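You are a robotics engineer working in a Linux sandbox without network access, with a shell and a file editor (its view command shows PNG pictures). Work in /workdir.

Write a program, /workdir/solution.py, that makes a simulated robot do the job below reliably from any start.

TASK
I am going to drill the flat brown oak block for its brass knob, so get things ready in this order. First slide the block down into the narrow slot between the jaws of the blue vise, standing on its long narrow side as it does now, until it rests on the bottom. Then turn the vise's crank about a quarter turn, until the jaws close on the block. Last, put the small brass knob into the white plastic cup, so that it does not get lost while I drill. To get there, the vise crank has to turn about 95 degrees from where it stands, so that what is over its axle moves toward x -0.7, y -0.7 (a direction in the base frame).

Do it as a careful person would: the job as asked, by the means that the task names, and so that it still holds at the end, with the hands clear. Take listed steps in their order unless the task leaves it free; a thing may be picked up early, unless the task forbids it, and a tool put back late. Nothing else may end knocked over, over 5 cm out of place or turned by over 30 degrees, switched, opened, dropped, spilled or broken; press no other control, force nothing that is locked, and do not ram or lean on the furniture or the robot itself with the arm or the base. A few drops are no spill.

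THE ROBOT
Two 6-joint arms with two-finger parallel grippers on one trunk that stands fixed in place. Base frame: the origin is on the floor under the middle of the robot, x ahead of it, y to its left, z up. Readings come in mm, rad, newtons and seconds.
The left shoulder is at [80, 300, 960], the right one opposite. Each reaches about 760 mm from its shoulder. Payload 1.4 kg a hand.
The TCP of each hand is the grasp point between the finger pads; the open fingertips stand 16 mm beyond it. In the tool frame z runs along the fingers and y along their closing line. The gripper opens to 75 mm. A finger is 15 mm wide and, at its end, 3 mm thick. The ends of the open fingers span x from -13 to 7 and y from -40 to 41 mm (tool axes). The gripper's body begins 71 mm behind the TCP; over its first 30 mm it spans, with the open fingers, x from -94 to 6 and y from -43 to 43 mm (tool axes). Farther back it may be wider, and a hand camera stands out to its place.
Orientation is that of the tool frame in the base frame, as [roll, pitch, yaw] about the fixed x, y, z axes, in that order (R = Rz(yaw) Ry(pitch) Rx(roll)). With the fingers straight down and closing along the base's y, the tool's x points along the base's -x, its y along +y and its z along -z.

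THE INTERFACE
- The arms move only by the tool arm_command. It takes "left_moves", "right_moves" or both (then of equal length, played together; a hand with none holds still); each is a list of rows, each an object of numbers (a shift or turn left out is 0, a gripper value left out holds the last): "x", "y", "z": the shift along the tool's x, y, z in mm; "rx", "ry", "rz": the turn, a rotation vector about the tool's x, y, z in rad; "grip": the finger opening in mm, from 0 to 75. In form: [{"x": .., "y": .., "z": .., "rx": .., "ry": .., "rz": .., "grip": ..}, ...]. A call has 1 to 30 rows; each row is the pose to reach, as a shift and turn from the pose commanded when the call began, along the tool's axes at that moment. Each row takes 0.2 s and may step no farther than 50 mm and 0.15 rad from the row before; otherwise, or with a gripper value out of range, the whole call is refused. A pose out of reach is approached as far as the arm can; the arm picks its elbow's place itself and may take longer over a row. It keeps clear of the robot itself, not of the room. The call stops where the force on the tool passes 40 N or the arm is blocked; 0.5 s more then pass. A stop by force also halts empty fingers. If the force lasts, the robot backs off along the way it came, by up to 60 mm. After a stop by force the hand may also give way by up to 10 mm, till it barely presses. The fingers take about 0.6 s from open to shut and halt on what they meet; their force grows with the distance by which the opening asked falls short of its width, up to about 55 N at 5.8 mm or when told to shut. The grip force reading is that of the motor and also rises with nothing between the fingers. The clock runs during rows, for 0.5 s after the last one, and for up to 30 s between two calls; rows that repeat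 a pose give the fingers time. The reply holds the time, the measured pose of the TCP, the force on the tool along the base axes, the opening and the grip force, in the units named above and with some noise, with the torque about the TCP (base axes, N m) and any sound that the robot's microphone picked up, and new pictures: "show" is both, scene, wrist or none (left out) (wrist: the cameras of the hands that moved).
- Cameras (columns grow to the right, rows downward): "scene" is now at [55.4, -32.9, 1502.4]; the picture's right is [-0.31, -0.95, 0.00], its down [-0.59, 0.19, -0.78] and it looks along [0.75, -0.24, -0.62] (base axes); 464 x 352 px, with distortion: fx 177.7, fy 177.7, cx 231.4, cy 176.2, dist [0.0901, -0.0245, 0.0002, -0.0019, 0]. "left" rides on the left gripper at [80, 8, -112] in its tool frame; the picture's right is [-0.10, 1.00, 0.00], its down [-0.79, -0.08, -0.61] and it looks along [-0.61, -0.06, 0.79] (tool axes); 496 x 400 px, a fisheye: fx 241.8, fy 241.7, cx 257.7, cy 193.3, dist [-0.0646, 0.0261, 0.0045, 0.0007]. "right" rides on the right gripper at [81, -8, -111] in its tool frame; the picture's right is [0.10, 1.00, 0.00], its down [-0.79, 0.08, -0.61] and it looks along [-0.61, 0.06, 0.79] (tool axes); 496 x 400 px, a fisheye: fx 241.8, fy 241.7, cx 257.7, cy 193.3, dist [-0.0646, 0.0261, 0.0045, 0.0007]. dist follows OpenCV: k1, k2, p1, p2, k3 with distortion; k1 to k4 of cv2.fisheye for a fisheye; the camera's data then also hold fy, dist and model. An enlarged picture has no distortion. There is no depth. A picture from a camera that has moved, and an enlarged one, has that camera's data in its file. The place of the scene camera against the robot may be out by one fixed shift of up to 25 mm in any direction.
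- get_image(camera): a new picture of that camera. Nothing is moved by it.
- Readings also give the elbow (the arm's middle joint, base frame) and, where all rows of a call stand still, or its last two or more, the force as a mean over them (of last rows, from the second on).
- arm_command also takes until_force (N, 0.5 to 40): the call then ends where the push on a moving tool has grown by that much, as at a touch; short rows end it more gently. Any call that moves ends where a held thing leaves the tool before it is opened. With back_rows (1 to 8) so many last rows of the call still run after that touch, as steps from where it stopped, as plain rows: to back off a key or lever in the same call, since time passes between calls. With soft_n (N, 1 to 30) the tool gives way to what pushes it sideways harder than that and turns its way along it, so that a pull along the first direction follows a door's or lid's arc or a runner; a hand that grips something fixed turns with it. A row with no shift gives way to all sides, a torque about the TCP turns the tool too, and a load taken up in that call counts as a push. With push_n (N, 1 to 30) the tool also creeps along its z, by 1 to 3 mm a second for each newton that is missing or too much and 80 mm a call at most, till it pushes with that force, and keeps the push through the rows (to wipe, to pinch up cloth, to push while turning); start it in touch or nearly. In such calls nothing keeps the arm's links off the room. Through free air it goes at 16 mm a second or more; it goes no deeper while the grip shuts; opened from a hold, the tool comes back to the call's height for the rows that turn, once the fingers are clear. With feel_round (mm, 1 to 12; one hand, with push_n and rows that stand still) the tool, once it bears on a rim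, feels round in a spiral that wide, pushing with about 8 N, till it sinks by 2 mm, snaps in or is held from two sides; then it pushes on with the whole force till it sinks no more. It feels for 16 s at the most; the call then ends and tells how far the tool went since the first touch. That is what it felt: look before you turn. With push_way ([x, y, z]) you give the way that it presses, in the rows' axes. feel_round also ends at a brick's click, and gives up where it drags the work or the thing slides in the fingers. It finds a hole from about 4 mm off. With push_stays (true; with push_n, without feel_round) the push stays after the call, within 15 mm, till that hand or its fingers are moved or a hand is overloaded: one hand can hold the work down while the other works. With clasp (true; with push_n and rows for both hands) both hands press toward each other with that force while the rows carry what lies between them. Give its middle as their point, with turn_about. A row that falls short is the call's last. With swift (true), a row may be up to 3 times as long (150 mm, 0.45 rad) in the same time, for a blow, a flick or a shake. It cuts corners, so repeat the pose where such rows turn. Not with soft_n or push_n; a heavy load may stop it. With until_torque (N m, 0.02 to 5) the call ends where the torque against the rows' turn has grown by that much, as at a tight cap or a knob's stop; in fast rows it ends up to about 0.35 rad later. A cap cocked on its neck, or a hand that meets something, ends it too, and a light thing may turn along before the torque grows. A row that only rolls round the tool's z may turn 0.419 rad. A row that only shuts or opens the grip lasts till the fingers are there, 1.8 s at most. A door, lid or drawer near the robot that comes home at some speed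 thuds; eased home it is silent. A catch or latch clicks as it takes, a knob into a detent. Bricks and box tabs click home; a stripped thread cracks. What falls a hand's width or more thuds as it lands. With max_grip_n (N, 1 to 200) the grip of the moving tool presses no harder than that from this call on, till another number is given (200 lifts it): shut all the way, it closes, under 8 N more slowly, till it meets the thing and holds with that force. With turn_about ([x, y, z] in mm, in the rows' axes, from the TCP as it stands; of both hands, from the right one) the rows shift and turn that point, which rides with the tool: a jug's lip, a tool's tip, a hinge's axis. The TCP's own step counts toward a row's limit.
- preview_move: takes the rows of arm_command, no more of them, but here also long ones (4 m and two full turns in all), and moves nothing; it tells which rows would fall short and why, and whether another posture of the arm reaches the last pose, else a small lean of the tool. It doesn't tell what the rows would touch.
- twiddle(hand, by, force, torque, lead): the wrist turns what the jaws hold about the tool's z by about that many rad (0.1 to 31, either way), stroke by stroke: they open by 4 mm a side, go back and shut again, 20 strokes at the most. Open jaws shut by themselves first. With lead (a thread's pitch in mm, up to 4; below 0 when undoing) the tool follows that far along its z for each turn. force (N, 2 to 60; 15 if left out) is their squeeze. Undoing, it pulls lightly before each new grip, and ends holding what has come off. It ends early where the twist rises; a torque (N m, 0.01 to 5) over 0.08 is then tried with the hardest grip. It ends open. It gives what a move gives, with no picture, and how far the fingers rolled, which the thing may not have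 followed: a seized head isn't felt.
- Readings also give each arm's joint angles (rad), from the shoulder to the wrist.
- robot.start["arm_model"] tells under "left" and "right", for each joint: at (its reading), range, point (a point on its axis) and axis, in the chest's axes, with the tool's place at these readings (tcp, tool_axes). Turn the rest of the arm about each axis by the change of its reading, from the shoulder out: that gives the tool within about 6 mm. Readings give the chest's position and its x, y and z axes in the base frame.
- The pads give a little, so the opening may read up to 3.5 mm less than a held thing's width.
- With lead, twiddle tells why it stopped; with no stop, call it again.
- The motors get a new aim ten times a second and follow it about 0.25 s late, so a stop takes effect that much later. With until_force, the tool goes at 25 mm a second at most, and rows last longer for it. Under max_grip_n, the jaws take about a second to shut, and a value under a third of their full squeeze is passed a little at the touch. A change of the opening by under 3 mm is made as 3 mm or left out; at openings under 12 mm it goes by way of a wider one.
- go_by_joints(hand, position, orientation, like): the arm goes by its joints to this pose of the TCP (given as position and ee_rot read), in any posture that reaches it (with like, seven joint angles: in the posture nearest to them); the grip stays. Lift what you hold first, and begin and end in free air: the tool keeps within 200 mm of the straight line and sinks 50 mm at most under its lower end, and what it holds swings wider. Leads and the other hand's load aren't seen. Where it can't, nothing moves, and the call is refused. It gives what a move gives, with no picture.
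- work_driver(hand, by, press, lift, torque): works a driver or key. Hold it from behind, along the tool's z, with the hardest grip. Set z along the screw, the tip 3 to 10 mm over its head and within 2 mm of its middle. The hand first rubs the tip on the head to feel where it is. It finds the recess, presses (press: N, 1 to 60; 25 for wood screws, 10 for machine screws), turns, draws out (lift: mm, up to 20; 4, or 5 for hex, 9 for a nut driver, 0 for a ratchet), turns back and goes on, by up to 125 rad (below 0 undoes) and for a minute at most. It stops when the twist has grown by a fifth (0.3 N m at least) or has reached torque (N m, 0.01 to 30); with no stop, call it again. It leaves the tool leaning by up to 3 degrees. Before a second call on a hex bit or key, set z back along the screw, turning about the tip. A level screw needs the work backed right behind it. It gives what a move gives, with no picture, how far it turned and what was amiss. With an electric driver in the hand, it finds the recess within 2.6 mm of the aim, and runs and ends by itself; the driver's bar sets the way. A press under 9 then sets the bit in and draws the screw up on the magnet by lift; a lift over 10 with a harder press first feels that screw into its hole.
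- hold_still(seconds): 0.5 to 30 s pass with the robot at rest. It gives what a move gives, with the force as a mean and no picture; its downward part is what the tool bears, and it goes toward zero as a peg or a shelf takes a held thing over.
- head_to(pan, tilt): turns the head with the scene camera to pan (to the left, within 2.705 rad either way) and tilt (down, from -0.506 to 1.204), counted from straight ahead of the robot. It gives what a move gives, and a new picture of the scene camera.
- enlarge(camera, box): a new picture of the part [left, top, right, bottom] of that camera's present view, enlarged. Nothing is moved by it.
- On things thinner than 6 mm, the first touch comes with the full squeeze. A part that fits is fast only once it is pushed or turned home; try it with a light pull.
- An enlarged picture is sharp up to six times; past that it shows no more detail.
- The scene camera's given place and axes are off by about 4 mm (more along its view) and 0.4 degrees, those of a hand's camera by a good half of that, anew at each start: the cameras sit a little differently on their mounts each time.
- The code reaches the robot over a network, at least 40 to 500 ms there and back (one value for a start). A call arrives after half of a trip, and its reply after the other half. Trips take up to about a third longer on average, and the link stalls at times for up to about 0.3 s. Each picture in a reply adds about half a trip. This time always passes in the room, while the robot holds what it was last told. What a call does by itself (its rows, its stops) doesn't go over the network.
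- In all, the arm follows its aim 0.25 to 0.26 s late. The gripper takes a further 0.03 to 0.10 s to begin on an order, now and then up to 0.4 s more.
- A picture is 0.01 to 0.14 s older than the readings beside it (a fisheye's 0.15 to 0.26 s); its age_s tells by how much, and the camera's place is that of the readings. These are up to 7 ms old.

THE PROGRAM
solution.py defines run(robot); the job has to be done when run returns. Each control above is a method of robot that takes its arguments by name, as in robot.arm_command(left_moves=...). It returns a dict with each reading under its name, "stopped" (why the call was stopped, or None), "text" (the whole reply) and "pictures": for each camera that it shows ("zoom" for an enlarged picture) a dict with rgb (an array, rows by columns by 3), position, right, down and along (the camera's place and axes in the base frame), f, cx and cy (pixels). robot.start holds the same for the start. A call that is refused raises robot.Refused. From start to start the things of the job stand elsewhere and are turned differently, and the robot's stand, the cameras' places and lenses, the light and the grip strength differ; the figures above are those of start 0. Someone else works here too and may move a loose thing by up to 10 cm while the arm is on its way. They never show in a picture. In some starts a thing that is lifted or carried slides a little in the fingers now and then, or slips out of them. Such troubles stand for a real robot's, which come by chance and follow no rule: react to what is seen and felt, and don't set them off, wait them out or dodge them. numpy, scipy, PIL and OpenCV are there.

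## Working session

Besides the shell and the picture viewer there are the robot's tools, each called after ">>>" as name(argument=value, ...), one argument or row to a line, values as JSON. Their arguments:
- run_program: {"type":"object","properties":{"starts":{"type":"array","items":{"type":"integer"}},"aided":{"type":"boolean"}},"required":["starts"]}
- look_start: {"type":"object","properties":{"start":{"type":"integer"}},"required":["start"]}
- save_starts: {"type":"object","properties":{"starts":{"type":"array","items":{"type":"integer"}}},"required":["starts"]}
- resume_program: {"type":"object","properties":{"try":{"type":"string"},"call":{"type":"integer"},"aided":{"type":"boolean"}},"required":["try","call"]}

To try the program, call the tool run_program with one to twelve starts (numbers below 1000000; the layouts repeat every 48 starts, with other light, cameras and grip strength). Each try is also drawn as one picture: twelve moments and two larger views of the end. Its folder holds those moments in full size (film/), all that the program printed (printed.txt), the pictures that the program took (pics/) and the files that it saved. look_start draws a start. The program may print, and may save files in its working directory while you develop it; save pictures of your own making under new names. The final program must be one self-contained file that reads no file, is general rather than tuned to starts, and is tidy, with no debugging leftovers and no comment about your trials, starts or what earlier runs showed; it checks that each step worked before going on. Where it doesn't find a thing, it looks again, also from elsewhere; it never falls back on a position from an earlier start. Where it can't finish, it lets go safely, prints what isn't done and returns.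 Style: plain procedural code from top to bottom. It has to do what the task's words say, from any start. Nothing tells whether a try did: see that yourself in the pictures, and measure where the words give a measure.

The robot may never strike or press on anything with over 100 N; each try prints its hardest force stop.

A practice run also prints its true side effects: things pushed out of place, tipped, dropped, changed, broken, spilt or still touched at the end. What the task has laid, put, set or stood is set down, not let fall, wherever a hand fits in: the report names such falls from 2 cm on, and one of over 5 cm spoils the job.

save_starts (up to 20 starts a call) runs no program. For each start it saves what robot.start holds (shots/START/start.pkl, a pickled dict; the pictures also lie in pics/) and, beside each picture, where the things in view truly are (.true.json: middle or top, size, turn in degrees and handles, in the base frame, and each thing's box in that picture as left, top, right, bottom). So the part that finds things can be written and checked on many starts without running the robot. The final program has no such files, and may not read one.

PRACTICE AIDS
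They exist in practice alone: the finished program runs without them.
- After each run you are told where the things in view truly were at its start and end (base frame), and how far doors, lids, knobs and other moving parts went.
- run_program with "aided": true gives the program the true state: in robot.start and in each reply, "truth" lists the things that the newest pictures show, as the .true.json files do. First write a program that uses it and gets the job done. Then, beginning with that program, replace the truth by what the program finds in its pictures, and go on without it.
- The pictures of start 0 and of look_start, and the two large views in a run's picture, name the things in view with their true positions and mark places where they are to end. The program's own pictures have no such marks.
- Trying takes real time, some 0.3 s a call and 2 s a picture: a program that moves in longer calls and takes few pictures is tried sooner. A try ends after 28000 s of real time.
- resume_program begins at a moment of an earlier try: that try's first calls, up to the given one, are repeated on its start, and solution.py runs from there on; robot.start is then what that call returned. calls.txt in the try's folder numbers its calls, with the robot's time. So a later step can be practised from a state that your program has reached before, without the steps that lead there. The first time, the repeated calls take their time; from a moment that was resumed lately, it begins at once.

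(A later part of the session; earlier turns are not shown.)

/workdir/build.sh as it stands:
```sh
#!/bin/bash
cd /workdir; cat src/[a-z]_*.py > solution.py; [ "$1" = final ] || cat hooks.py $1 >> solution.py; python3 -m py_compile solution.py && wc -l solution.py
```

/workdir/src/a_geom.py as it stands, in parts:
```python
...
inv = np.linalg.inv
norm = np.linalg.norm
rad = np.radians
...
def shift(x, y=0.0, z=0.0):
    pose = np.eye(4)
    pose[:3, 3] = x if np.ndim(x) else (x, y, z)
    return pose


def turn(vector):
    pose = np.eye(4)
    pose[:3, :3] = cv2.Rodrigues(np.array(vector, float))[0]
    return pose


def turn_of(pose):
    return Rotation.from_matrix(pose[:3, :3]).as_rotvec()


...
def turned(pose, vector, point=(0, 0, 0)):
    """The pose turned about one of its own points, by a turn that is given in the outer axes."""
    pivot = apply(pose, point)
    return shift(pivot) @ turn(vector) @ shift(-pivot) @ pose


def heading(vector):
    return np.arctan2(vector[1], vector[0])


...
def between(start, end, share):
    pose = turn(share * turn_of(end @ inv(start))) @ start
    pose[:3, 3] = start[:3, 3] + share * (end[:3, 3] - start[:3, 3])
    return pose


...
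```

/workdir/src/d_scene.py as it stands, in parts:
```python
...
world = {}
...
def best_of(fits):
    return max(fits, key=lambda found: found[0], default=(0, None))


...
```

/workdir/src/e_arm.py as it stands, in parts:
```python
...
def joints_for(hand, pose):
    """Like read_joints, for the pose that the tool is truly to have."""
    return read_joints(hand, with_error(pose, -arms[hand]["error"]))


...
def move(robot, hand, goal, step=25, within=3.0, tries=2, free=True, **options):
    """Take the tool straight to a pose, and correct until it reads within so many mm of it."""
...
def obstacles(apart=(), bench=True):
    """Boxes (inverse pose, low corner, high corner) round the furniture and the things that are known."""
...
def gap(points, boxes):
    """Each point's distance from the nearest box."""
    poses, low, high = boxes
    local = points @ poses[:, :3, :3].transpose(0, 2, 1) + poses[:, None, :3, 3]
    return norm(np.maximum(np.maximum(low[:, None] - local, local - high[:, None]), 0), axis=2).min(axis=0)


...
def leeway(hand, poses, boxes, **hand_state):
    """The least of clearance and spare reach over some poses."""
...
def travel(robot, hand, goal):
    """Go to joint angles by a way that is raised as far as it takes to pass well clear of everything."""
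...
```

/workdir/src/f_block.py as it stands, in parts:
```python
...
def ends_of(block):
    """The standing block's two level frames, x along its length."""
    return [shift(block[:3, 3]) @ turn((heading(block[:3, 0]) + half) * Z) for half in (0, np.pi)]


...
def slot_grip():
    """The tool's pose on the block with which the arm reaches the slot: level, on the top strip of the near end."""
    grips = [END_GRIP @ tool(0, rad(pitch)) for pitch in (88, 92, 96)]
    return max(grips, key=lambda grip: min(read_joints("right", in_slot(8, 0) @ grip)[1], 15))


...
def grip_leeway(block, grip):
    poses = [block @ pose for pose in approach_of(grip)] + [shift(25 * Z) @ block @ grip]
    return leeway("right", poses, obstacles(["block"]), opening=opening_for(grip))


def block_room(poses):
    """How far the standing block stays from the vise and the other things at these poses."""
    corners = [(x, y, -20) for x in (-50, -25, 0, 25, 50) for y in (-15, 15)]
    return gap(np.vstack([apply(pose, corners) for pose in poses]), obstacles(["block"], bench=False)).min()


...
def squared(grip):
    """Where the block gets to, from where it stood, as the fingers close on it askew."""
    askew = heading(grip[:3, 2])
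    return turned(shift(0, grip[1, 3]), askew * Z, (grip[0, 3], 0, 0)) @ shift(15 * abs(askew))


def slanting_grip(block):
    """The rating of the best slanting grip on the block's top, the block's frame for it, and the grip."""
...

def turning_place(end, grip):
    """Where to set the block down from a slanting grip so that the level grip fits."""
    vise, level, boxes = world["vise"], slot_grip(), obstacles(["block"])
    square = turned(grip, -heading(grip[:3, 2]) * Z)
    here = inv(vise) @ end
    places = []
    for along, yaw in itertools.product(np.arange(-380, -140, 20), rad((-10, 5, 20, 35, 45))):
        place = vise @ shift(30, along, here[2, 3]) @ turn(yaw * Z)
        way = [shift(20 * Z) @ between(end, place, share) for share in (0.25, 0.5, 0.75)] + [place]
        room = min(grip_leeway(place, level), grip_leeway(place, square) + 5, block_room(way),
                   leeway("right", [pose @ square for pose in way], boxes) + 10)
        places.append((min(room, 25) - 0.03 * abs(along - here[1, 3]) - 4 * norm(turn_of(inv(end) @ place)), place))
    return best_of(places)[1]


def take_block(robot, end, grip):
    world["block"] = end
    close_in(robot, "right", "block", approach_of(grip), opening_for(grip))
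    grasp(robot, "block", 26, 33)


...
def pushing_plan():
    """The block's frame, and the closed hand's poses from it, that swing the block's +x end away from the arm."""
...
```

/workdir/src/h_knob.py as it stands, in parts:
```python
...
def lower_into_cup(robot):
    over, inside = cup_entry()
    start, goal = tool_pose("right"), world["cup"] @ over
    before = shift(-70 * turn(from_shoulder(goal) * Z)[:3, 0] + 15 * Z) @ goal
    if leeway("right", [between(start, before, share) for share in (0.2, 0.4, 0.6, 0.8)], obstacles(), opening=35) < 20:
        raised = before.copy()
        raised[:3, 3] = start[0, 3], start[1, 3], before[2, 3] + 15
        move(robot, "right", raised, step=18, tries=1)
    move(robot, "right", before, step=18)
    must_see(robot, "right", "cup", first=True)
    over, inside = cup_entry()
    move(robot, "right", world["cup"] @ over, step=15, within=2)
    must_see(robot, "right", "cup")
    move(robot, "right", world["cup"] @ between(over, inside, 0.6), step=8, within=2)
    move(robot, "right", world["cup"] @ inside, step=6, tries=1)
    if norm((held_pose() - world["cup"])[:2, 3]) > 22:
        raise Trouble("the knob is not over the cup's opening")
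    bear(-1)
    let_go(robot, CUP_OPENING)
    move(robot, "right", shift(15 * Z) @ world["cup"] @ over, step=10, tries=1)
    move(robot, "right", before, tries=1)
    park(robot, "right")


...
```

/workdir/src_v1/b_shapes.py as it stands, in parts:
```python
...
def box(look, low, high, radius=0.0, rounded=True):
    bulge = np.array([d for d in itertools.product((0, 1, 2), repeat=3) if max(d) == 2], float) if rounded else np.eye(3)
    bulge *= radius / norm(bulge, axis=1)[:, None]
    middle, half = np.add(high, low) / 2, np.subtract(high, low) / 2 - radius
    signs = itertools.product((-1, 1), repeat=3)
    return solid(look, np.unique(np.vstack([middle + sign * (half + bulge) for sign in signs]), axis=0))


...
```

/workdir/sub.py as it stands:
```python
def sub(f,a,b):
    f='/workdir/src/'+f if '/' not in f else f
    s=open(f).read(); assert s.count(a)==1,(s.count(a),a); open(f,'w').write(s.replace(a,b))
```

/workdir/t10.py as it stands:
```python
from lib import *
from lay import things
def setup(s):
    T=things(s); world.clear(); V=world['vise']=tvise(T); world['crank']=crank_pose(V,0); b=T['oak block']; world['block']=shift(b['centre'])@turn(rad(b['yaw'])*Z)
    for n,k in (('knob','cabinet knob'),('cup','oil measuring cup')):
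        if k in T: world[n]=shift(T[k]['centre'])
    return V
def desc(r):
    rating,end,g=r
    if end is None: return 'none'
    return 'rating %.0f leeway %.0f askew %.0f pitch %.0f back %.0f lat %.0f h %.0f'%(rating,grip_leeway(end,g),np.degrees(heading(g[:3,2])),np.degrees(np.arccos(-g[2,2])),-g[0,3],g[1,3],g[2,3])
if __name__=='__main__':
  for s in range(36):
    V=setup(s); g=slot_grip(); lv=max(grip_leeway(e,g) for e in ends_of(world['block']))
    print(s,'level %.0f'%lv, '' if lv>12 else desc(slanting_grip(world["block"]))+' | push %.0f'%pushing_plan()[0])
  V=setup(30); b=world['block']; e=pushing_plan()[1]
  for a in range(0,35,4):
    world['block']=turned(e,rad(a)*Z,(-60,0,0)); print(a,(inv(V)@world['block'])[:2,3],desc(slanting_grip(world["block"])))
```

```bash
cd /workdir && python3 - <<'E'
from sub import sub
sub('e_arm.py','''    """Each point's distance from the nearest box."""''','''    """Each point's distance from the nearest box, below zero inside one."""''')
sub('e_arm.py','''    return norm(np.maximum(np.maximum(low[:, None] - local, local - high[:, None]), 0), axis=2).min(axis=0)''','''    beyond = np.maximum(low[:, None] - local, local - high[:, None])
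    return (norm(np.maximum(beyond, 0), axis=2) + np.minimum(beyond.max(axis=2), 0)).min(axis=0)''')
sub('f_block.py','''    corners = [(x, y, -20) for x in (-50, -25, 0, 25, 50) for y in (-15, 15)]''','''    corners = list(itertools.product((-50, -25, 0, 25, 50), (-15, 15), (-33, 33)))''')
sub('f_block.py','''    places = []
    for along, yaw in itertools.product(np.arange(-380, -140, 20), rad((-10, 5, 20, 35, 45))):
        place = vise @ shift(30, along, here[2, 3]) @ turn(yaw * Z)
        way = [shift(20 * Z) @ between(end, place, share) for share in (0.25, 0.5, 0.75)] + [place]
        room = min(grip_leeway(place, level), grip_leeway(place, square) + 5, block_room(way),
                   leeway("right", [pose @ square for pose in way], boxes) + 10)
        places.append((min(room, 25) - 0.03 * abs(along - here[1, 3]) - 4 * norm(turn_of(inv(end) @ place)), place))
    return best_of(places)[1]''','''    places = [(-np.inf, None)]
    for inward, along, yaw in itertools.product((30, 15), np.arange(-380, -120, 20), rad((5, 20, 35, 45))):
        place = vise @ shift(inward, along, here[2, 3]) @ turn(yaw * Z)
        way = [shift(20 * Z) @ between(end, place, share) for share in (0.25, 0.5, 0.75)] + [place]
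        cost = 0.03 * abs(along - here[1, 3]) + 4 * norm(turn_of(inv(end) @ place)) - 0.1 * inward
        room = min(block_room(way), 25)
        if room - cost > best_of(places)[0]:
            room = min(room, grip_leeway(place, level), grip_leeway(place, square) + 5,
                       leeway("right", [pose @ square for pose in way], boxes) + 10)
            places.append((room - cost, place))
    return best_of(places)[1]''')
sub('h_knob.py','''        raised = before.copy()
        raised[:3, 3] = start[0, 3], start[1, 3], before[2, 3] + 15
        move(robot, "right", raised, step=18, tries=1)
''','''        travel(robot, "right", joints_for("right", before)[0])
''')
E
cat > t17.py <<'E'
from t10 import *
from multiprocessing import Pool
def f(s):
    V=setup(s); g=slot_grip(); lv=max(grip_leeway(e,g) for e in ends_of(world['block']))
    if lv>12: return '%d level %.0f'%(s,lv)
    t=time.time(); r=slanting_grip(world['block']); t1=time.time()
    if r[1] is None: return '%d none push %.0f'%(s,pushing_plan()[0])
    p=turning_place(r[1],r[2]); t2=time.time(); end,grip=r[1:]
    square = turned(grip, -heading(grip[:3, 2]) * Z); way = [shift(20 * Z) @ between(end, p, share) for share in (0.25, 0.5, 0.75)] + [p]
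    q=inv(V)@p; b=inv(V)@end
    return '%d r%.0f (%.0f,%.0f,%.0f)->(%.0f,%.0f,%.0f) room %.0f %.0f %.0f %.0f  t %.1f %.1f'%(s,r[0],b[0,3],b[1,3],np.degrees(heading(b[:3,0])),q[0,3],q[1,3],np.degrees(heading(q[:3,0])),block_room(way),grip_leeway(p,g),grip_leeway(p,square),leeway("right", [pose @ square for pose in way], obstacles(['block'])),t1-t,t2-t1)
if __name__=='__main__':
    print('\n'.join(Pool(4).map(f,range(36))))
E
python3 t17.py
```

```text
0 r20 (16,-166,102)->(30,-160,45) room 39 36 49 49  t 0.9 0.1
1 r15 (21,-153,114)->(30,-160,45) room 32 36 31 25  t 0.8 0.3
2 r20 (11,-250,83)->(30,-260,45) room 48 36 47 47  t 0.6 0.2
3 r11 (25,-128,76)->(30,-220,45) room 28 36 26 18  t 1.8 0.2
4 level 25
5 r20 (15,-179,91)->(30,-180,45) room 53 36 44 47  t 0.6 0.2
6 r20 (17,-268,117)->(30,-260,45) room 71 36 49 36  t 1.1 0.4
7 level 13
8 r20 (7,-133,87)->(15,-200,45) room 26 39 26 24  t 0.6 0.3
9 level 36
10 r20 (24,-254,69)->(30,-260,45) room 74 29 30 44  t 0.9 0.4
11 r-43 (20,-142,-46)->(30,-380,45) room -16 35 27 -76  t 1.3 1.0
12 level 37
13 r20 (13,-272,94)->(30,-280,45) room 52 36 45 45  t 0.6 0.2
14 level 22
15 r8 (22,-176,135)->(30,-180,45) room 54 36 49 33  t 1.0 0.2
16 level 37
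17 r17 (15,-211,120)->(30,-220,45) room 89 36 35 35  t 0.9 0.2
18 r20 (17,-169,79)->(30,-160,45) room 41 36 30 40  t 0.6 0.4
19 r20 (6,-297,90)->(30,-260,45) room 64 29 30 47  t 0.7 0.3
20 level 26
21 r20 (24,-221,93)->(30,-220,45) room 27 32 29 19  t 0.6 0.3
22 r5 (6,-147,90)->(15,-140,45) room 20 29 13 5  t 2.1 0.5
23 r13 (6,-203,90)->(30,-140,35) room 26 53 49 15  t 1.2 0.4
24 r15 (6,-291,90)->(30,-260,45) room 51 25 47 28  t 1.0 0.1
25 level 35
26 r9 (10,-326,99)->(30,-280,5) room 89 25 49 36  t 1.3 0.8
27 r15 (23,-224,118)->(30,-220,45) room 65 36 47 37  t 1.6 0.2
28 r17 (15,-141,113)->(30,-180,45) room 28 36 35 35  t 0.8 0.2
29 r20 (15,-193,110)->(30,-200,45) room 72 36 49 49  t 0.7 0.1
30 r1 (24,-130,-26)->(30,-180,45) room 31 36 29 19  t 1.2 0.4
31 r20 (12,-208,102)->(30,-200,45) room 79 36 48 48  t 0.7 0.3
32 r11 (22,-141,126)->(30,-180,45) room 27 36 42 27  t 0.9 0.1
33 r17 (24,-355,121)->(30,-360,45) room 75 35 47 47  t 1.2 0.2
34 r17 (6,-141,90)->(15,-380,45) room 20 19 49 49  t 0.7 0.1
35 r20 (8,-215,73)->(30,-220,45) room 66 36 37 47  t 0.3 0.1
```

```bash
cd /workdir && python3 - <<'E'
from sub import sub
sub('f_block.py','''for share in (0.25, 0.5, 0.75)] + [place]
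        cost''','''for share in np.linspace(0.1, 0.9, 7)]
        cost''')
sub('f_block.py','''room = min(block_room(way), 25)''','''room = min(block_room(way) + 8, block_room([place]), 25)''')
E
python3 t17.py | grep -v level | cut -c1-70 | paste - - ; nproc; python3 t12.py 60
```

```text
0 r20 (16,-166,102)->(30,-160,45) room 39 36 49 49  t 0.6 0.3	1 r15 (21,-153,114)->(30,-160,45) room 32 36 31 25  t 0.7 0.5
2 r20 (11,-250,83)->(30,-260,45) room 48 36 47 47  t 0.6 0.3	3 r11 (25,-128,76)->(30,-220,45) room 28 36 26 18  t 1.0 0.4
5 r20 (15,-179,91)->(30,-180,45) room 53 36 44 47  t 0.7 0.4	6 r20 (17,-268,117)->(30,-260,45) room 71 36 49 36  t 0.7 0.3
8 r20 (7,-133,87)->(30,-180,45) room 22 36 37 35  t 0.7 0.4	10 r20 (24,-254,69)->(30,-260,45) room 74 29 30 44  t 0.6 0.4
11 r-43 (20,-142,-46)->(30,-300,45) room 15 14 -1 -81  t 1.4 1.6	13 r20 (13,-272,94)->(30,-280,45) room 52 36 45 45  t 0.6 0.3
15 r8 (22,-176,135)->(30,-280,20) room 9 37 22 22  t 1.2 1.0	17 r17 (15,-211,120)->(30,-220,45) room 89 36 35 35  t 0.9 0.3
18 r20 (17,-169,79)->(30,-160,45) room 41 36 30 40  t 0.7 0.5	19 r20 (6,-297,90)->(30,-260,45) room 64 29 30 47  t 0.6 0.6
21 r20 (24,-221,93)->(30,-220,45) room 27 32 29 19  t 0.8 0.4	22 r5 (6,-147,90)->(15,-140,45) room 20 29 13 5  t 2.6 0.6
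23 r13 (6,-203,90)->(30,-160,45) room 20 36 34 14  t 1.3 0.3	24 r15 (6,-291,90)->(30,-260,45) room 51 25 47 28  t 1.2 0.4
26 r9 (10,-326,99)->(30,-320,5) room 68 17 49 37  t 1.2 1.7	27 r15 (23,-224,118)->(30,-220,45) room 65 36 47 37  t 1.2 0.3
28 r17 (15,-141,113)->(30,-160,45) room 23 36 35 35  t 0.7 0.4	29 r20 (15,-193,110)->(30,-200,45) room 72 36 49 49  t 0.6 0.4
30 r1 (24,-130,-26)->(30,-380,45) room -4 35 30 25  t 1.2 1.5	31 r20 (12,-208,102)->(30,-200,45) room 79 36 48 48  t 0.8 0.2
32 r11 (22,-141,126)->(30,-200,20) room 27 41 30 28  t 0.6 0.3	33 r17 (24,-355,121)->(30,-360,45) room 75 35 47 47  t 0.8 0.1
34 r17 (6,-141,90)->(30,-380,45) room 17 36 49 49  t 0.6 0.2	35 r20 (8,-215,73)->(30,-220,45) room 66 36 37 47  t 0.3 0.2
2
Counter({('ok', 'turn'): 37, ('ok', ''): 21, ('ok', 'turn turn'): 1, ('LOOP', 'turn turn turn'): 1})
LOOP   48 L 4 ( 18,-237)  -55: ['turn5', 'turn2', 'turn3', 'turn3', 'turn3']
Counter({('ok', 'turn'): 46, ('ok', ''): 7, ('ok', 'turn turn'): 3, ('ok', 'push turn'): 2, ('NOPUSH', 'push push'): 1, ('NOPUSH', 'push push push'): 1})
NOPUSH 1027 L 1 (105,-207)  -74: ['push11', 'push-28']
NOPUSH 1031 L32 ( 95,-163)  -44: ['push-3', 'push-8', 'push-12', 'push-25']
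```

```bash
cd /workdir && python3 - <<'E'
import re
s=open('src/f_block.py').read()
a=s.index('def turning_place'); b=s.index('def take_block')
s=s[:a]+'''def turning_place(end, grip):
    """Where to set the block down from a slanting grip so that the level grip fits."""
    vise, level, boxes = world["vise"], slot_grip(), obstacles(["block"])
    square = turned(grip, -heading(grip[:3, 2]) * Z)
    height = (inv(vise) @ end)[2, 3]
    places = [(-np.inf, None)]
    for inward, along, yaw in itertools.product((30, 15), np.arange(-380, -120, 20), rad((45, 35, 20, 5))):
        place = vise @ shift(inward, along, height) @ turn(yaw * Z)
        length = norm((place - end)[:3, 3]) + 80 * norm(turn_of(inv(end) @ place))
        way = [shift(20 * Z) @ between(end, place, share) for share in np.linspace(0, 1, int(length / 25) + 2)]
        cost, lacks = 0.04 * length - 0.1 * inward, [18 - block_room(way), 25 - block_room([place])]
        if -cost - norm(np.maximum(lacks, 0)) > best_of(places)[0]:
            lacks += [3 * (22 - grip_leeway(place, level)), 20 - grip_leeway(place, square),
                      15 - leeway("right", [pose @ square for pose in way], boxes)]
            places.append((-cost - norm(np.maximum(lacks, 0)), place))
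    return best_of(places)[1]


'''+s[b:]
open('src/f_block.py','w').write(s)
E
python3 t17.py | grep -v level | cut -c1-70 | paste - - ; python3 t12.py 60
```

```text
0 r20 (16,-166,102)->(30,-160,45) room 39 36 49 49  t 0.9 0.4	1 r15 (21,-153,114)->(30,-160,45) room 32 36 31 25  t 0.9 0.5
2 r20 (11,-250,83)->(30,-260,45) room 48 36 47 47  t 0.6 0.4	3 r11 (25,-128,76)->(30,-140,45) room 9 36 34 29  t 1.3 0.7
5 r20 (15,-179,91)->(30,-180,45) room 53 36 44 47  t 0.6 0.6	6 r20 (17,-268,117)->(30,-260,45) room 71 36 49 36  t 0.9 0.4
8 r20 (7,-133,87)->(30,-160,45) room 17 36 49 46  t 0.8 0.3	10 r20 (24,-254,69)->(30,-260,45) room 74 29 30 44  t 0.9 0.4
11 r-43 (20,-142,-46)->(30,-140,20) room 35 60 53 -137  t 1.5 1.6	13 r20 (13,-272,94)->(30,-280,45) room 52 36 45 45  t 0.7 0.3
15 r8 (22,-176,135)->(30,-180,45) room 54 36 49 33  t 1.0 1.8	17 r17 (15,-211,120)->(30,-220,45) room 89 36 35 35  t 0.9 0.4
18 r20 (17,-169,79)->(30,-160,45) room 41 36 30 40  t 0.7 0.5	19 r20 (6,-297,90)->(30,-280,45) room 59 24 44 47  t 0.6 0.5
21 r20 (24,-221,93)->(30,-220,45) room 27 32 29 19  t 0.7 0.5	22 r5 (6,-147,90)->(15,-140,45) room 20 29 13 5  t 2.0 0.8
23 r13 (6,-203,90)->(30,-200,45) room 12 35 30 14  t 1.1 0.3	24 r15 (6,-291,90)->(30,-280,45) room 46 22 47 31  t 0.9 1.3
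26 r9 (10,-326,99)->(30,-300,45) room 86 19 49 4  t 1.1 1.6	27 r15 (23,-224,118)->(30,-220,45) room 65 36 47 37  t 1.3 1.3
28 r17 (15,-141,113)->(30,-160,45) room 23 36 35 35  t 0.6 1.2	29 r20 (15,-193,110)->(30,-200,45) room 72 36 49 49  t 0.7 0.3
30 r1 (24,-130,-26)->(30,-140,20) room 37 60 52 -44  t 1.1 1.6	31 r20 (12,-208,102)->(30,-200,45) room 79 36 48 48  t 0.6 0.3
32 r11 (22,-141,126)->(30,-140,45) room 18 36 47 20  t 0.7 0.9	33 r17 (24,-355,121)->(30,-360,45) room 75 35 47 47  t 0.8 0.4
34 r17 (6,-141,90)->(15,-340,45) room 13 35 49 49  t 0.8 0.1	35 r20 (8,-215,73)->(30,-220,45) room 66 36 37 47  t 0.3 0.1
Counter({('ok', 'turn'): 39, ('ok', ''): 21})
Counter({('ok', 'turn'): 49, ('ok', ''): 7, ('ok', 'push turn'): 2, ('NOPUSH', 'push push'): 1, ('NOPUSH', 'push push push'): 1})
NOPUSH 1027 L 1 (105,-207)  -74: ['push11', 'push-28']
NOPUSH 1031 L32 ( 95,-163)  -44: ['push-3', 'push-8', 'push-12', 'push-25']
```

```bash
cd /workdir && python3 - <<'E'
from sub import sub
sub('f_block.py','''    square = turned(grip, -heading(grip[:3, 2]) * Z)
    height = (inv(vise) @ end)[2, 3]
''','''    start, square = end @ squared(grip), inv(squared(grip)) @ grip
    height = (inv(vise) @ end)[2, 3]
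''')
sub('f_block.py','''        length = norm((place - end)[:3, 3]) + 80 * norm(turn_of(inv(end) @ place))
        way = [shift(20 * Z) @ between(end, place, share)''','''        length = norm((place - start)[:3, 3]) + 80 * norm(turn_of(inv(start) @ place))
        way = [shift(20 * Z) @ between(start, place, share)''')
s=open('t17.py').read()
s=s.replace("square = turned(grip, -heading(grip[:3, 2]) * Z); way = [shift(20 * Z) @ between(end, p, share) for share in (0.25, 0.5, 0.75)] + [p]","square = inv(squared(grip))@grip; way = [shift(20 * Z) @ between(end@squared(grip), p, share) for share in np.linspace(0,1,12)]")
open('t17.py','w').write(s)
E
python3 t17.py | grep -v level | cut -c1-58 | paste - - | grep -E "^(3|8|11|15|22|23|26|30|34) |\s(3|8|11|15|22|23|26|30|34) r"; python3 - <<'E'
from t10 import *
for s in (34,23,26): V=setup(s); print(s,[(k,(inv(V)@world[k])[:2,3].round()) for k in ('cup','knob')])
E
./build.sh
```

```text
2 r20 (11,-250,83)->(30,-260,45) room 48 36 47 67  t 0.6 0	3 r11 (25,-128,76)->(30,-140,45) room 7 36 34 38  t 1.2 0.
8 r20 (7,-133,87)->(30,-160,45) room 13 36 49 40  t 0.7 0.	10 r20 (24,-254,69)->(30,-260,45) room 74 29 30 42  t 0.7 
11 r-43 (20,-142,-46)->(30,-140,20) room 37 60 53 5  t 1.5	13 r20 (13,-272,94)->(30,-280,45) room 52 36 45 58  t 0.6 
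15 r8 (22,-176,135)->(30,-160,45) room 38 36 49 36  t 1.0 	17 r17 (15,-211,120)->(30,-200,45) room 79 36 37 46  t 0.9
21 r20 (24,-221,93)->(30,-220,45) room 27 32 29 17  t 0.6 	22 r5 (6,-147,90)->(15,-140,45) room 20 29 13 9  t 2.2 0.7
23 r13 (6,-203,90)->(30,-200,45) room 11 35 30 11  t 1.1 0	24 r15 (6,-291,90)->(30,-260,45) room 45 25 49 33  t 0.8 0
26 r9 (10,-326,99)->(30,-280,45) room 84 22 49 40  t 1.0 0	27 r15 (23,-224,118)->(30,-220,45) room 64 36 47 25  t 1.3
30 r1 (24,-130,-26)->(30,-140,20) room 13 60 53 18  t 1.1 	31 r20 (12,-208,102)->(30,-200,45) room 79 36 48 46  t 0.7
34 r17 (6,-141,90)->(15,-340,45) room 14 35 49 15  t 0.6 0	35 r20 (8,-215,73)->(30,-220,45) room 66 36 37 50  t 0.5 0
34 [('cup', array([  91., -126.])), ('knob', array([ 145., -228.]))]
23 [('cup', array([ 116., -231.])), ('knob', array([  26., -284.]))]
26 [('cup', array([ 162., -414.])), ('knob', array([   7., -471.]))]
1510 solution.py
```

>>> run_program(
  starts=[70,71,73,75,76,77,79,81],
  aided=true,
)

```text
start 70: the program ran to its end; ended at 290 s after 223 calls; force stops 0; side effects: none; picture: runs/048_start70/film.png
truly, at the start (base frame, mm): oak block middle [596.0, -139.0, 917.0], turned 45.0 degrees; vise jaws top [696.0, -31.0, 958.0], turned -135.0 degrees; vise crank middle [589.0, 75.0, 960.0], turned to 0.0 degrees (shut 0.0, open 360.0); cabinet knob middle [521.0, -316.0, 893.0], turned -102.0 degrees; oil measuring cup middle [616.0, -244.0, 930.0], turned 95.0 degrees; drive sprocket middle [462.0, -429.0, 886.0], turned 45.0 degrees; drive sprocket middle [363.0, -528.0, 886.0], turned 45.0 degrees; rag cabinet top drawer middle [596.0, -384.0, 713.0], slid to -0.0 (shut 0.0, open 392.0); valve cover middle [511.0, -620.0, 902.0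], turned 45.0 degrees; vise jaw middle [664.0, 0.0, 968.0], slid to 0.0 (shut 0.0, open 42.0)
truly, at the end (base frame, mm): oak block middle [697.0, -31.0, 995.0], turned 47.0 degrees; vise crank middle [569.0, 53.0, 926.0], turned to 97.0 degrees (shut 0.0, open 360.0); cabinet knob middle [617.0, -267.0, 897.0], turned 128.0 degrees; oil measuring cup middle [615.0, -250.0, 930.0], turned 95.0 degrees; drive sprocket middle [363.0, -528.0, 886.0], turned 45.0 degrees; drive sprocket middle [462.0, -429.0, 886.0], turned 45.0 degrees; valve cover middle [511.0, -620.0, 902.0], turned 45.0 degrees
truly, parts that move: vise crank turns from 0 (shut) to 360 (open) degrees: 0 at the start, 0 to 97.1 on the way, 97 at the end; rag cabinet top drawer slides from 0 (shut) to 392 (open) mm: -0 at the start, -0 to -0 on the way, -0 at the end; vise jaw slides from 0 (shut) to 42 (open) mm: 0 at the start, 0 to 1.4 on the way, 1.4 at the end; spray bottle trigger turns from 0 (shut) to 20 (open) degrees: -0 at the start, -0 to -0 on the way, -0 at the end; rag cabinet second drawer slides from 0 (shut) to 392 (open) mm: 0 at the start, 0 to 0 on the way, 0 at the end
 29.2 c26 SLIP block 1.8 s after grip [   8.1 -143.5  -11.3] yaw 0.0 tilt 1.9 | true [   7.8 -146.2  -41. ] yaw 0 tilt 0
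Trouble: the block has slipped out of the fingers
215.9 c164 SLIP knob 4.2 s after grip [  55.1 -277.6   48.9] | true [ 128. -282.  -64.]
Trouble: the knob has slipped out of the fingers
247.1 c189 SLIP knob 3.9 s after grip [  88.  -299.9   52.6] | true [  56.6 -303.9  -64. ]
Trouble: the knob has slipped out of the fingers
Done.
t 288 calls 223  29.2 c26 STOP row 2 (right hand): the held thing left the tool; the comman; 215.9 c164 STOP row 6 (right hand): the held thing left the tool; the comma; 247.1 c189 STOP row 6 (right hand): the held thing left the tool; the comma

start 71: the program ran to its end; ended at 251 s after 176 calls; force stops 0; side effects: none; picture: runs/048_start71/film.png
truly, at the start (base frame, mm): oak block middle [592.0, -144.0, 917.0], turned 45.0 degrees; vise jaws top [731.0, 4.0, 958.0], turned -135.0 degrees; vise crank middle [625.0, 111.0, 960.0], turned to 0.0 degrees (shut 0.0, open 360.0); cabinet knob middle [549.0, -215.0, 893.0], turned 37.0 degrees; oil measuring cup middle [650.0, -241.0, 930.0], turned -68.0 degrees; drive sprocket middle [457.0, -433.0, 886.0], turned 45.0 degrees; drive sprocket middle [359.0, -532.0, 886.0], turned 45.0 degrees; rag cabinet top drawer middle [631.0, -349.0, 713.0], slid to -0.0 (shut 0.0, open 392.0); valve cover middle [507.0, -624.0, 902.0], turned 45.0 degrees; vise jaw middle [700.0, 36.0, 968.0], slid to 0.0 (shut 0.0, open 42.0)
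truly, at the end (base frame, mm): oak block middle [736.0, 2.0, 995.0], turned 46.0 degrees; vise crank middle [605.0, 89.0, 927.0], turned to 96.2 degrees (shut 0.0, open 360.0); cabinet knob middle [664.0, -231.0, 903.0], turned 42.0 degrees; oil measuring cup middle [650.0, -241.0, 930.0], turned -68.0 degrees; drive sprocket middle [359.0, -532.0, 886.0], turned 45.0 degrees; drive sprocket middle [457.0, -433.0, 886.0], turned 45.0 degrees; valve cover middle [507.0, -624.0, 902.0], turned 45.0 degrees; washer heat dial middle [-1.0, -748.0, 800.0], turned to -0.0 degrees (shut 0.0, open 80.0)
truly, parts that move: vise crank turns from 0 (shut) to 360 (open) degrees: 0 at the start, -0.1 to 96.2 on the way, 96.2 at the end; rag cabinet top drawer slides from 0 (shut) to 392 (open) mm: -0 at the start, -0 to -0 on the way, -0 at the end; vise jaw slides from 0 (shut) to 42 (open) mm: 0 at the start, 0 to 1.2 on the way, 1.1 at the end; washer heat dial turns from 0 (shut) to 80 (open) degrees: -0 at the start, -0 to -0 on the way, -0 at the end; rag cabinet second drawer slides from 0 (shut) to 392 (open) mm: 0 at the start, 0 to 0 on the way, 0 at the end; spray bottle trigger turns from 0 (shut) to 20 (open) degrees: -0 at the start, -0 to -0 on the way, -0 at the end
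Trouble: the knob is not where it was
Done.
t 248 calls 176

start 73: the program ran to its end; ended at 165 s after 131 calls; force stops 0; side effects: none; picture: runs/048_start73/film.png
truly, at the start (base frame, mm): oak block middle [596.0, -224.0, 917.0], turned -173.0 degrees; vise jaws top [731.0, -66.0, 958.0], turned -135.0 degrees; vise crank middle [625.0, 40.0, 960.0], turned to 0.0 degrees (shut 0.0, open 360.0); cabinet knob middle [441.0, -375.0, 893.0], turned 119.0 degrees; oil measuring cup middle [648.0, -393.0, 930.0], turned -20.0 degrees; drive sprocket middle [489.0, -472.0, 886.0], turned 45.0 degrees; drive sprocket middle [390.0, -571.0, 886.0], turned 45.0 degrees; rag cabinet top drawer middle [631.0, -419.0, 713.0], slid to -0.0 (shut 0.0, open 392.0); valve cover middle [539.0, -663.0, 902.0], turned 45.0 degrees; vise jaw middle [700.0, -35.0, 968.0], slid to 0.0 (shut 0.0, open 42.0)
truly, at the end (base frame, mm): oak block middle [735.0, -65.0, 995.0], turned -135.0 degrees; vise crank middle [605.0, 18.0, 927.0], turned to 95.8 degrees (shut 0.0, open 360.0); cabinet knob middle [667.0, -396.0, 897.0], turned 128.0 degrees; oil measuring cup middle [653.0, -394.0, 930.0], turned -20.0 degrees; drive sprocket middle [390.0, -571.0, 886.0], turned 45.0 degrees; drive sprocket middle [489.0, -472.0, 886.0], turned 45.0 degrees; valve cover middle [539.0, -663.0, 902.0], turned 45.0 degrees
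truly, parts that move: vise crank turns from 0 (shut) to 360 (open) degrees: 0 at the start, 0 to 95.8 on the way, 95.8 at the end; rag cabinet top drawer slides from 0 (shut) to 392 (open) mm: -0 at the start, -0 to -0 on the way, -0 at the end; vise jaw slides from 0 (shut) to 42 (open) mm: 0 at the start, 0 to 1.2 on the way, 1.1 at the end; rag cabinet second drawer slides from 0 (shut) to 392 (open) mm: 0 at the start, 0 to 0 on the way, 0 at the end; spray bottle trigger turns from 0 (shut) to 20 (open) degrees: -0 at the start, -0 to -0 on the way, -0 at the end
Done.
t 164 calls 131

start 75: the program ran to its end; ended at 242 s after 204 calls; force stops 0; side effects: none; picture: runs/048_start75/film.png
truly, at the start (base frame, mm): oak block middle [554.0, -206.0, 917.0], turned 73.0 degrees; vise jaws top [696.0, -31.0, 958.0], turned -135.0 degrees; vise crank middle [589.0, 75.0, 960.0], turned to 0.0 degrees (shut 0.0, open 360.0); cabinet knob middle [463.0, -332.0, 893.0], turned -109.0 degrees; oil measuring cup middle [571.0, -363.0, 930.0], turned -4.0 degrees; drive sprocket middle [363.0, -528.0, 886.0], turned 45.0 degrees; drive sprocket middle [264.0, -626.0, 886.0], turned 45.0 degrees; rag cabinet top drawer middle [596.0, -384.0, 713.0], slid to -0.0 (shut 0.0, open 392.0); vise jaw middle [664.0, 0.0, 968.0], slid to 0.0 (shut 0.0, open 42.0); valve cover middle [413.0, -718.0, 902.0], turned 45.0 degrees
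truly, at the end (base frame, mm): oak block middle [699.0, -33.0, 995.0], turned 45.0 degrees; vise crank middle [569.0, 54.0, 926.0], turned to 98.7 degrees (shut 0.0, open 360.0); cabinet knob middle [593.0, -366.0, 897.0], turned -118.0 degrees; oil measuring cup middle [576.0, -363.0, 930.0], turned -4.0 degrees; drive sprocket middle [264.0, -626.0, 886.0], turned 45.0 degrees; drive sprocket middle [363.0, -528.0, 886.0], turned 45.0 degrees; valve cover middle [413.0, -718.0, 902.0], turned 45.0 degrees; washer heat dial middle [-37.0, -784.0, 800.0], turned to -0.0 degrees (shut 0.0, open 80.0)
truly, parts that move: vise crank turns from 0 (shut) to 360 (open) degrees: 0 at the start, -0.1 to 98.7 on the way, 98.7 at the end; rag cabinet top drawer slides from 0 (shut) to 392 (open) mm: -0 at the start, -0 to -0 on the way, -0 at the end; vise jaw slides from 0 (shut) to 42 (open) mm: 0 at the start, 0 to 1.2 on the way, 1.2 at the end; spray bottle trigger turns from 0 (shut) to 20 (open) degrees: -0 at the start, -0 to -0 on the way, -0 at the end; rag cabinet second drawer slides from 0 (shut) to 392 (open) mm: 0 at the start, 0 to 0 on the way, 0 at the end; washer heat dial turns from 0 (shut) to 80 (open) degrees: -0 at the start, -0 to -0 on the way, -0 at the end
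Trouble: the block is not where it was
Trouble: the block is not where it was
Trouble: the knob is not where it was
Done.
t 241 calls 204

start 76: the program ran to its end; ended at 235 s after 189 calls; force stops 0; side effects: none; picture: runs/048_start76/film.png
truly, at the start (base frame, mm): oak block middle [642.0, -106.0, 917.0], turned 68.0 degrees; vise jaws top [731.0, 4.0, 958.0], turned -135.0 degrees; vise crank middle [625.0, 111.0, 960.0], turned to 0.0 degrees (shut 0.0, open 360.0); cabinet knob middle [512.0, -348.0, 893.0], turned 125.0 degrees; oil measuring cup middle [732.0, -244.0, 930.0], turned -93.0 degrees; drive sprocket middle [461.0, -430.0, 886.0], turned 45.0 degrees; drive sprocket middle [362.0, -529.0, 886.0], turned 45.0 degrees; rag cabinet top drawer middle [631.0, -349.0, 713.0], slid to -0.0 (shut 0.0, open 392.0); valve cover middle [511.0, -621.0, 902.0], turned 45.0 degrees; vise jaw middle [700.0, 36.0, 968.0], slid to 0.0 (shut 0.0, open 42.0)
truly, at the end (base frame, mm): oak block middle [737.0, 2.0, 995.0], turned 45.0 degrees; vise crank middle [605.0, 89.0, 927.0], turned to 96.6 degrees (shut 0.0, open 360.0); cabinet knob middle [745.0, -245.0, 897.0], turned 40.0 degrees; oil measuring cup middle [735.0, -243.0, 930.0], turned -93.0 degrees; drive sprocket middle [362.0, -529.0, 886.0], turned 45.0 degrees; drive sprocket middle [461.0, -430.0, 886.0], turned 45.0 degrees; valve cover middle [511.0, -621.0, 902.0], turned 45.0 degrees; washer heat dial middle [-1.0, -748.0, 800.0], turned to -0.0 degrees (shut 0.0, open 80.0)
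truly, parts that move: vise crank turns from 0 (shut) to 360 (open) degrees: 0 at the start, 0 to 96.6 on the way, 96.6 at the end; rag cabinet top drawer slides from 0 (shut) to 392 (open) mm: -0 at the start, -0 to -0 on the way, -0 at the end; vise jaw slides from 0 (shut) to 42 (open) mm: 0 at the start, 0 to 1.2 on the way, 1.2 at the end; washer heat dial turns from 0 (shut) to 80 (open) degrees: -0 at the start, -0 to -0 on the way, -0 at the end; spray bottle trigger turns from 0 (shut) to 20 (open) degrees: -0 at the start, -0 to -0 on the way, -0 at the end; rag cabinet second drawer slides from 0 (shut) to 392 (open) mm: 0 at the start, 0 to 0 on the way, 0 at the end; hand cleaner pump slides from 0 (shut) to 15 (open) mm: -0 at the start, -0 to -0 on the way, -0 at the end
184.3 c146 SLIP knob 2.0 s after grip [  96.  -411.7  -36.1] | true [ 147.8 -418.3  -65. ]
Trouble: the knob has slipped out of the fingers
Done.
t 233 calls 189 184.3 c146 STOP row 5 (right hand): the held thing left the tool; the comma

start 77: the program ran to its end; ended at 212 s after 169 calls; force stops 0; side effects: none; picture: runs/048_start77/film.png
truly, at the start (base frame, mm): oak block middle [605.0, -143.0, 917.0], turned -115.0 degrees; vise jaws top [731.0, 4.0, 958.0], turned -135.0 degrees; vise crank middle [625.0, 111.0, 960.0], turned to 0.0 degrees (shut 0.0, open 360.0); cabinet knob middle [561.0, -301.0, 893.0], turned -110.0 degrees; oil measuring cup middle [704.0, -302.0, 930.0], turned -115.0 degrees; drive sprocket middle [468.0, -423.0, 886.0], turned 45.0 degrees; drive sprocket middle [369.0, -522.0, 886.0], turned 45.0 degrees; rag cabinet top drawer middle [631.0, -349.0, 713.0], slid to -0.0 (shut 0.0, open 392.0); valve cover middle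 [518.0, -614.0, 902.0], turned 45.0 degrees; vise jaw middle [700.0, 36.0, 968.0], slid to 0.0 (shut 0.0, open 42.0)
truly, at the end (base frame, mm): oak block middle [734.0, 5.0, 995.0], turned -134.0 degrees; vise crank middle [605.0, 89.0, 926.0], turned to 98.2 degrees (shut 0.0, open 360.0); cabinet knob middle [713.0, -300.0, 897.0], turned -107.0 degrees; oil measuring cup middle [704.0, -302.0, 930.0], turned -115.0 degrees; drive sprocket middle [369.0, -522.0, 886.0], turned 45.0 degrees; drive sprocket middle [468.0, -423.0, 886.0], turned 45.0 degrees; valve cover middle [518.0, -614.0, 902.0], turned 45.0 degrees; washer heat dial middle [-1.0, -748.0, 800.0], turned to -0.0 degrees (shut 0.0, open 80.0)
truly, parts that move: vise crank turns from 0 (shut) to 360 (open) degrees: 0 at the start, 0 to 98.2 on the way, 98.2 at the end; rag cabinet top drawer slides from 0 (shut) to 392 (open) mm: -0 at the start, -0 to -0 on the way, -0 at the end; vise jaw slides from 0 (shut) to 42 (open) mm: 0 at the start, 0 to 1.2 on the way, 1.2 at the end; washer heat dial turns from 0 (shut) to 80 (open) degrees: -0 at the start, -0 to -0 on the way, -0 at the end; spray bottle trigger turns from 0 (shut) to 20 (open) degrees: -0 at the start, -0 to -0 on the way, -0 at the end; rag cabinet second drawer slides from 0 (shut) to 392 (open) mm: 0 at the start, 0 to 0 on the way, 0 at the end; hand cleaner pump slides from 0 (shut) to 15 (open) mm: -0 at the start, -0 to -0 on the way, -0 at the end
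Done.
t 210 calls 169

start 79: the program ran to its end; ended at 221 s after 207 calls; force stops 0; side effects: none; picture: runs/048_start79/film.png
truly, at the start (base frame, mm): oak block middle [593.0, -151.0, 917.0], turned 57.0 degrees; vise jaws top [731.0, 4.0, 958.0], turned -135.0 degrees; vise crank middle [625.0, 111.0, 960.0], turned to 0.0 degrees (shut 0.0, open 360.0); cabinet knob middle [557.0, -298.0, 893.0], turned 135.0 degrees; oil measuring cup middle [630.0, -394.0, 930.0], turned 44.0 degrees; drive sprocket middle [389.0, -502.0, 886.0], turned 45.0 degrees; drive sprocket middle [290.0, -601.0, 886.0], turned 45.0 degrees; rag cabinet top drawer middle [631.0, -349.0, 713.0], slid to -0.0 (shut 0.0, open 392.0); vise jaw middle [700.0, 36.0, 968.0], slid to 0.0 (shut 0.0, open 42.0); valve cover middle [438.0, -693.0, 902.0], turned 45.0 degrees
truly, at the end (base frame, mm): oak block middle [735.0, 1.0, 995.0], turned 46.0 degrees; vise crank middle [605.0, 89.0, 927.0], turned to 96.1 degrees (shut 0.0, open 360.0); cabinet knob middle [650.0, -395.0, 897.0], turned 45.0 degrees; oil measuring cup middle [634.0, -395.0, 930.0], turned 44.0 degrees; drive sprocket middle [290.0, -601.0, 886.0], turned 45.0 degrees; drive sprocket middle [389.0, -502.0, 886.0], turned 45.0 degrees; valve cover middle [438.0, -693.0, 902.0], turned 45.0 degrees; washer heat dial middle [-1.0, -748.0, 800.0], turned to -0.0 degrees (shut 0.0, open 80.0)
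truly, parts that move: vise crank turns from 0 (shut) to 360 (open) degrees: 0 at the start, -0.1 to 96.1 on the way, 96.1 at the end; rag cabinet top drawer slides from 0 (shut) to 392 (open) mm: -0 at the start, -0 to -0 on the way, -0 at the end; vise jaw slides from 0 (shut) to 42 (open) mm: 0 at the start, 0 to 1.2 on the way, 1.1 at the end; washer heat dial turns from 0 (shut) to 80 (open) degrees: -0 at the start, -0 to -0 on the way, -0 at the end; spray bottle trigger turns from 0 (shut) to 20 (open) degrees: -0 at the start, -0 to -0 on the way, -0 at the end; rag cabinet second drawer slides from 0 (shut) to 392 (open) mm: 0 at the start, 0 to 0 on the way, 0 at the end
Trouble: the knob is not where it was
Trouble: the knob is not where it was
Done.
t 220 calls 207

start 81: the program ran to its end; ended at 171 s after 151 calls; force stops 0; side effects: none; picture: runs/048_start81/film.png
truly, at the start (base frame, mm): oak block middle [497.0, -264.0, 917.0], turned -104.0 degrees; vise jaws top [731.0, 4.0, 958.0], turned -135.0 degrees; vise crank middle [625.0, 111.0, 960.0], turned to 0.0 degrees (shut 0.0, open 360.0); oil measuring cup middle [667.0, -238.0, 930.0], turned -121.0 degrees; drive sprocket middle [408.0, -483.0, 886.0], turned 45.0 degrees; drive sprocket middle [309.0, -582.0, 886.0], turned 45.0 degrees; rag cabinet top drawer middle [631.0, -349.0, 713.0], slid to -0.0 (shut 0.0, open 392.0); valve cover middle [457.0, -674.0, 902.0], turned 45.0 degrees; vise jaw middle [700.0, 36.0, 968.0], slid to 0.0 (shut 0.0, open 42.0)
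truly, at the end (base frame, mm): oak block middle [735.0, 3.0, 995.0], turned -134.0 degrees; vise crank middle [605.0, 89.0, 926.0], turned to 98.2 degrees (shut 0.0, open 360.0); cabinet knob middle [685.0, -237.0, 897.0], turned -152.0 degrees; oil measuring cup middle [674.0, -237.0, 930.0], turned -120.0 degrees; drive sprocket middle [309.0, -582.0, 886.0], turned 45.0 degrees; drive sprocket middle [408.0, -483.0, 886.0], turned 45.0 degrees; valve cover middle [457.0, -674.0, 902.0], turned 45.0 degrees; washer heat dial middle [-1.0, -748.0, 800.0], turned to -0.0 degrees (shut 0.0, open 80.0)
truly, parts that move: vise crank turns from 0 (shut) to 360 (open) degrees: 0 at the start, -0.2 to 98.2 on the way, 98.2 at the end; rag cabinet top drawer slides from 0 (shut) to 392 (open) mm: -0 at the start, -0 to -0 on the way, -0 at the end; vise jaw slides from 0 (shut) to 42 (open) mm: 0 at the start, 0 to 1.3 on the way, 1.3 at the end; washer heat dial turns from 0 (shut) to 80 (open) degrees: -0 at the start, -0 to -0 on the way, -0 at the end; spray bottle trigger turns from 0 (shut) to 20 (open) degrees: -0 at the start, -0 to -0 on the way, -0 at the end; rag cabinet second drawer slides from 0 (shut) to 392 (open) mm: 0 at the start, 0 to 0 on the way, 0 at the end
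Done.
t 171 calls 151
```

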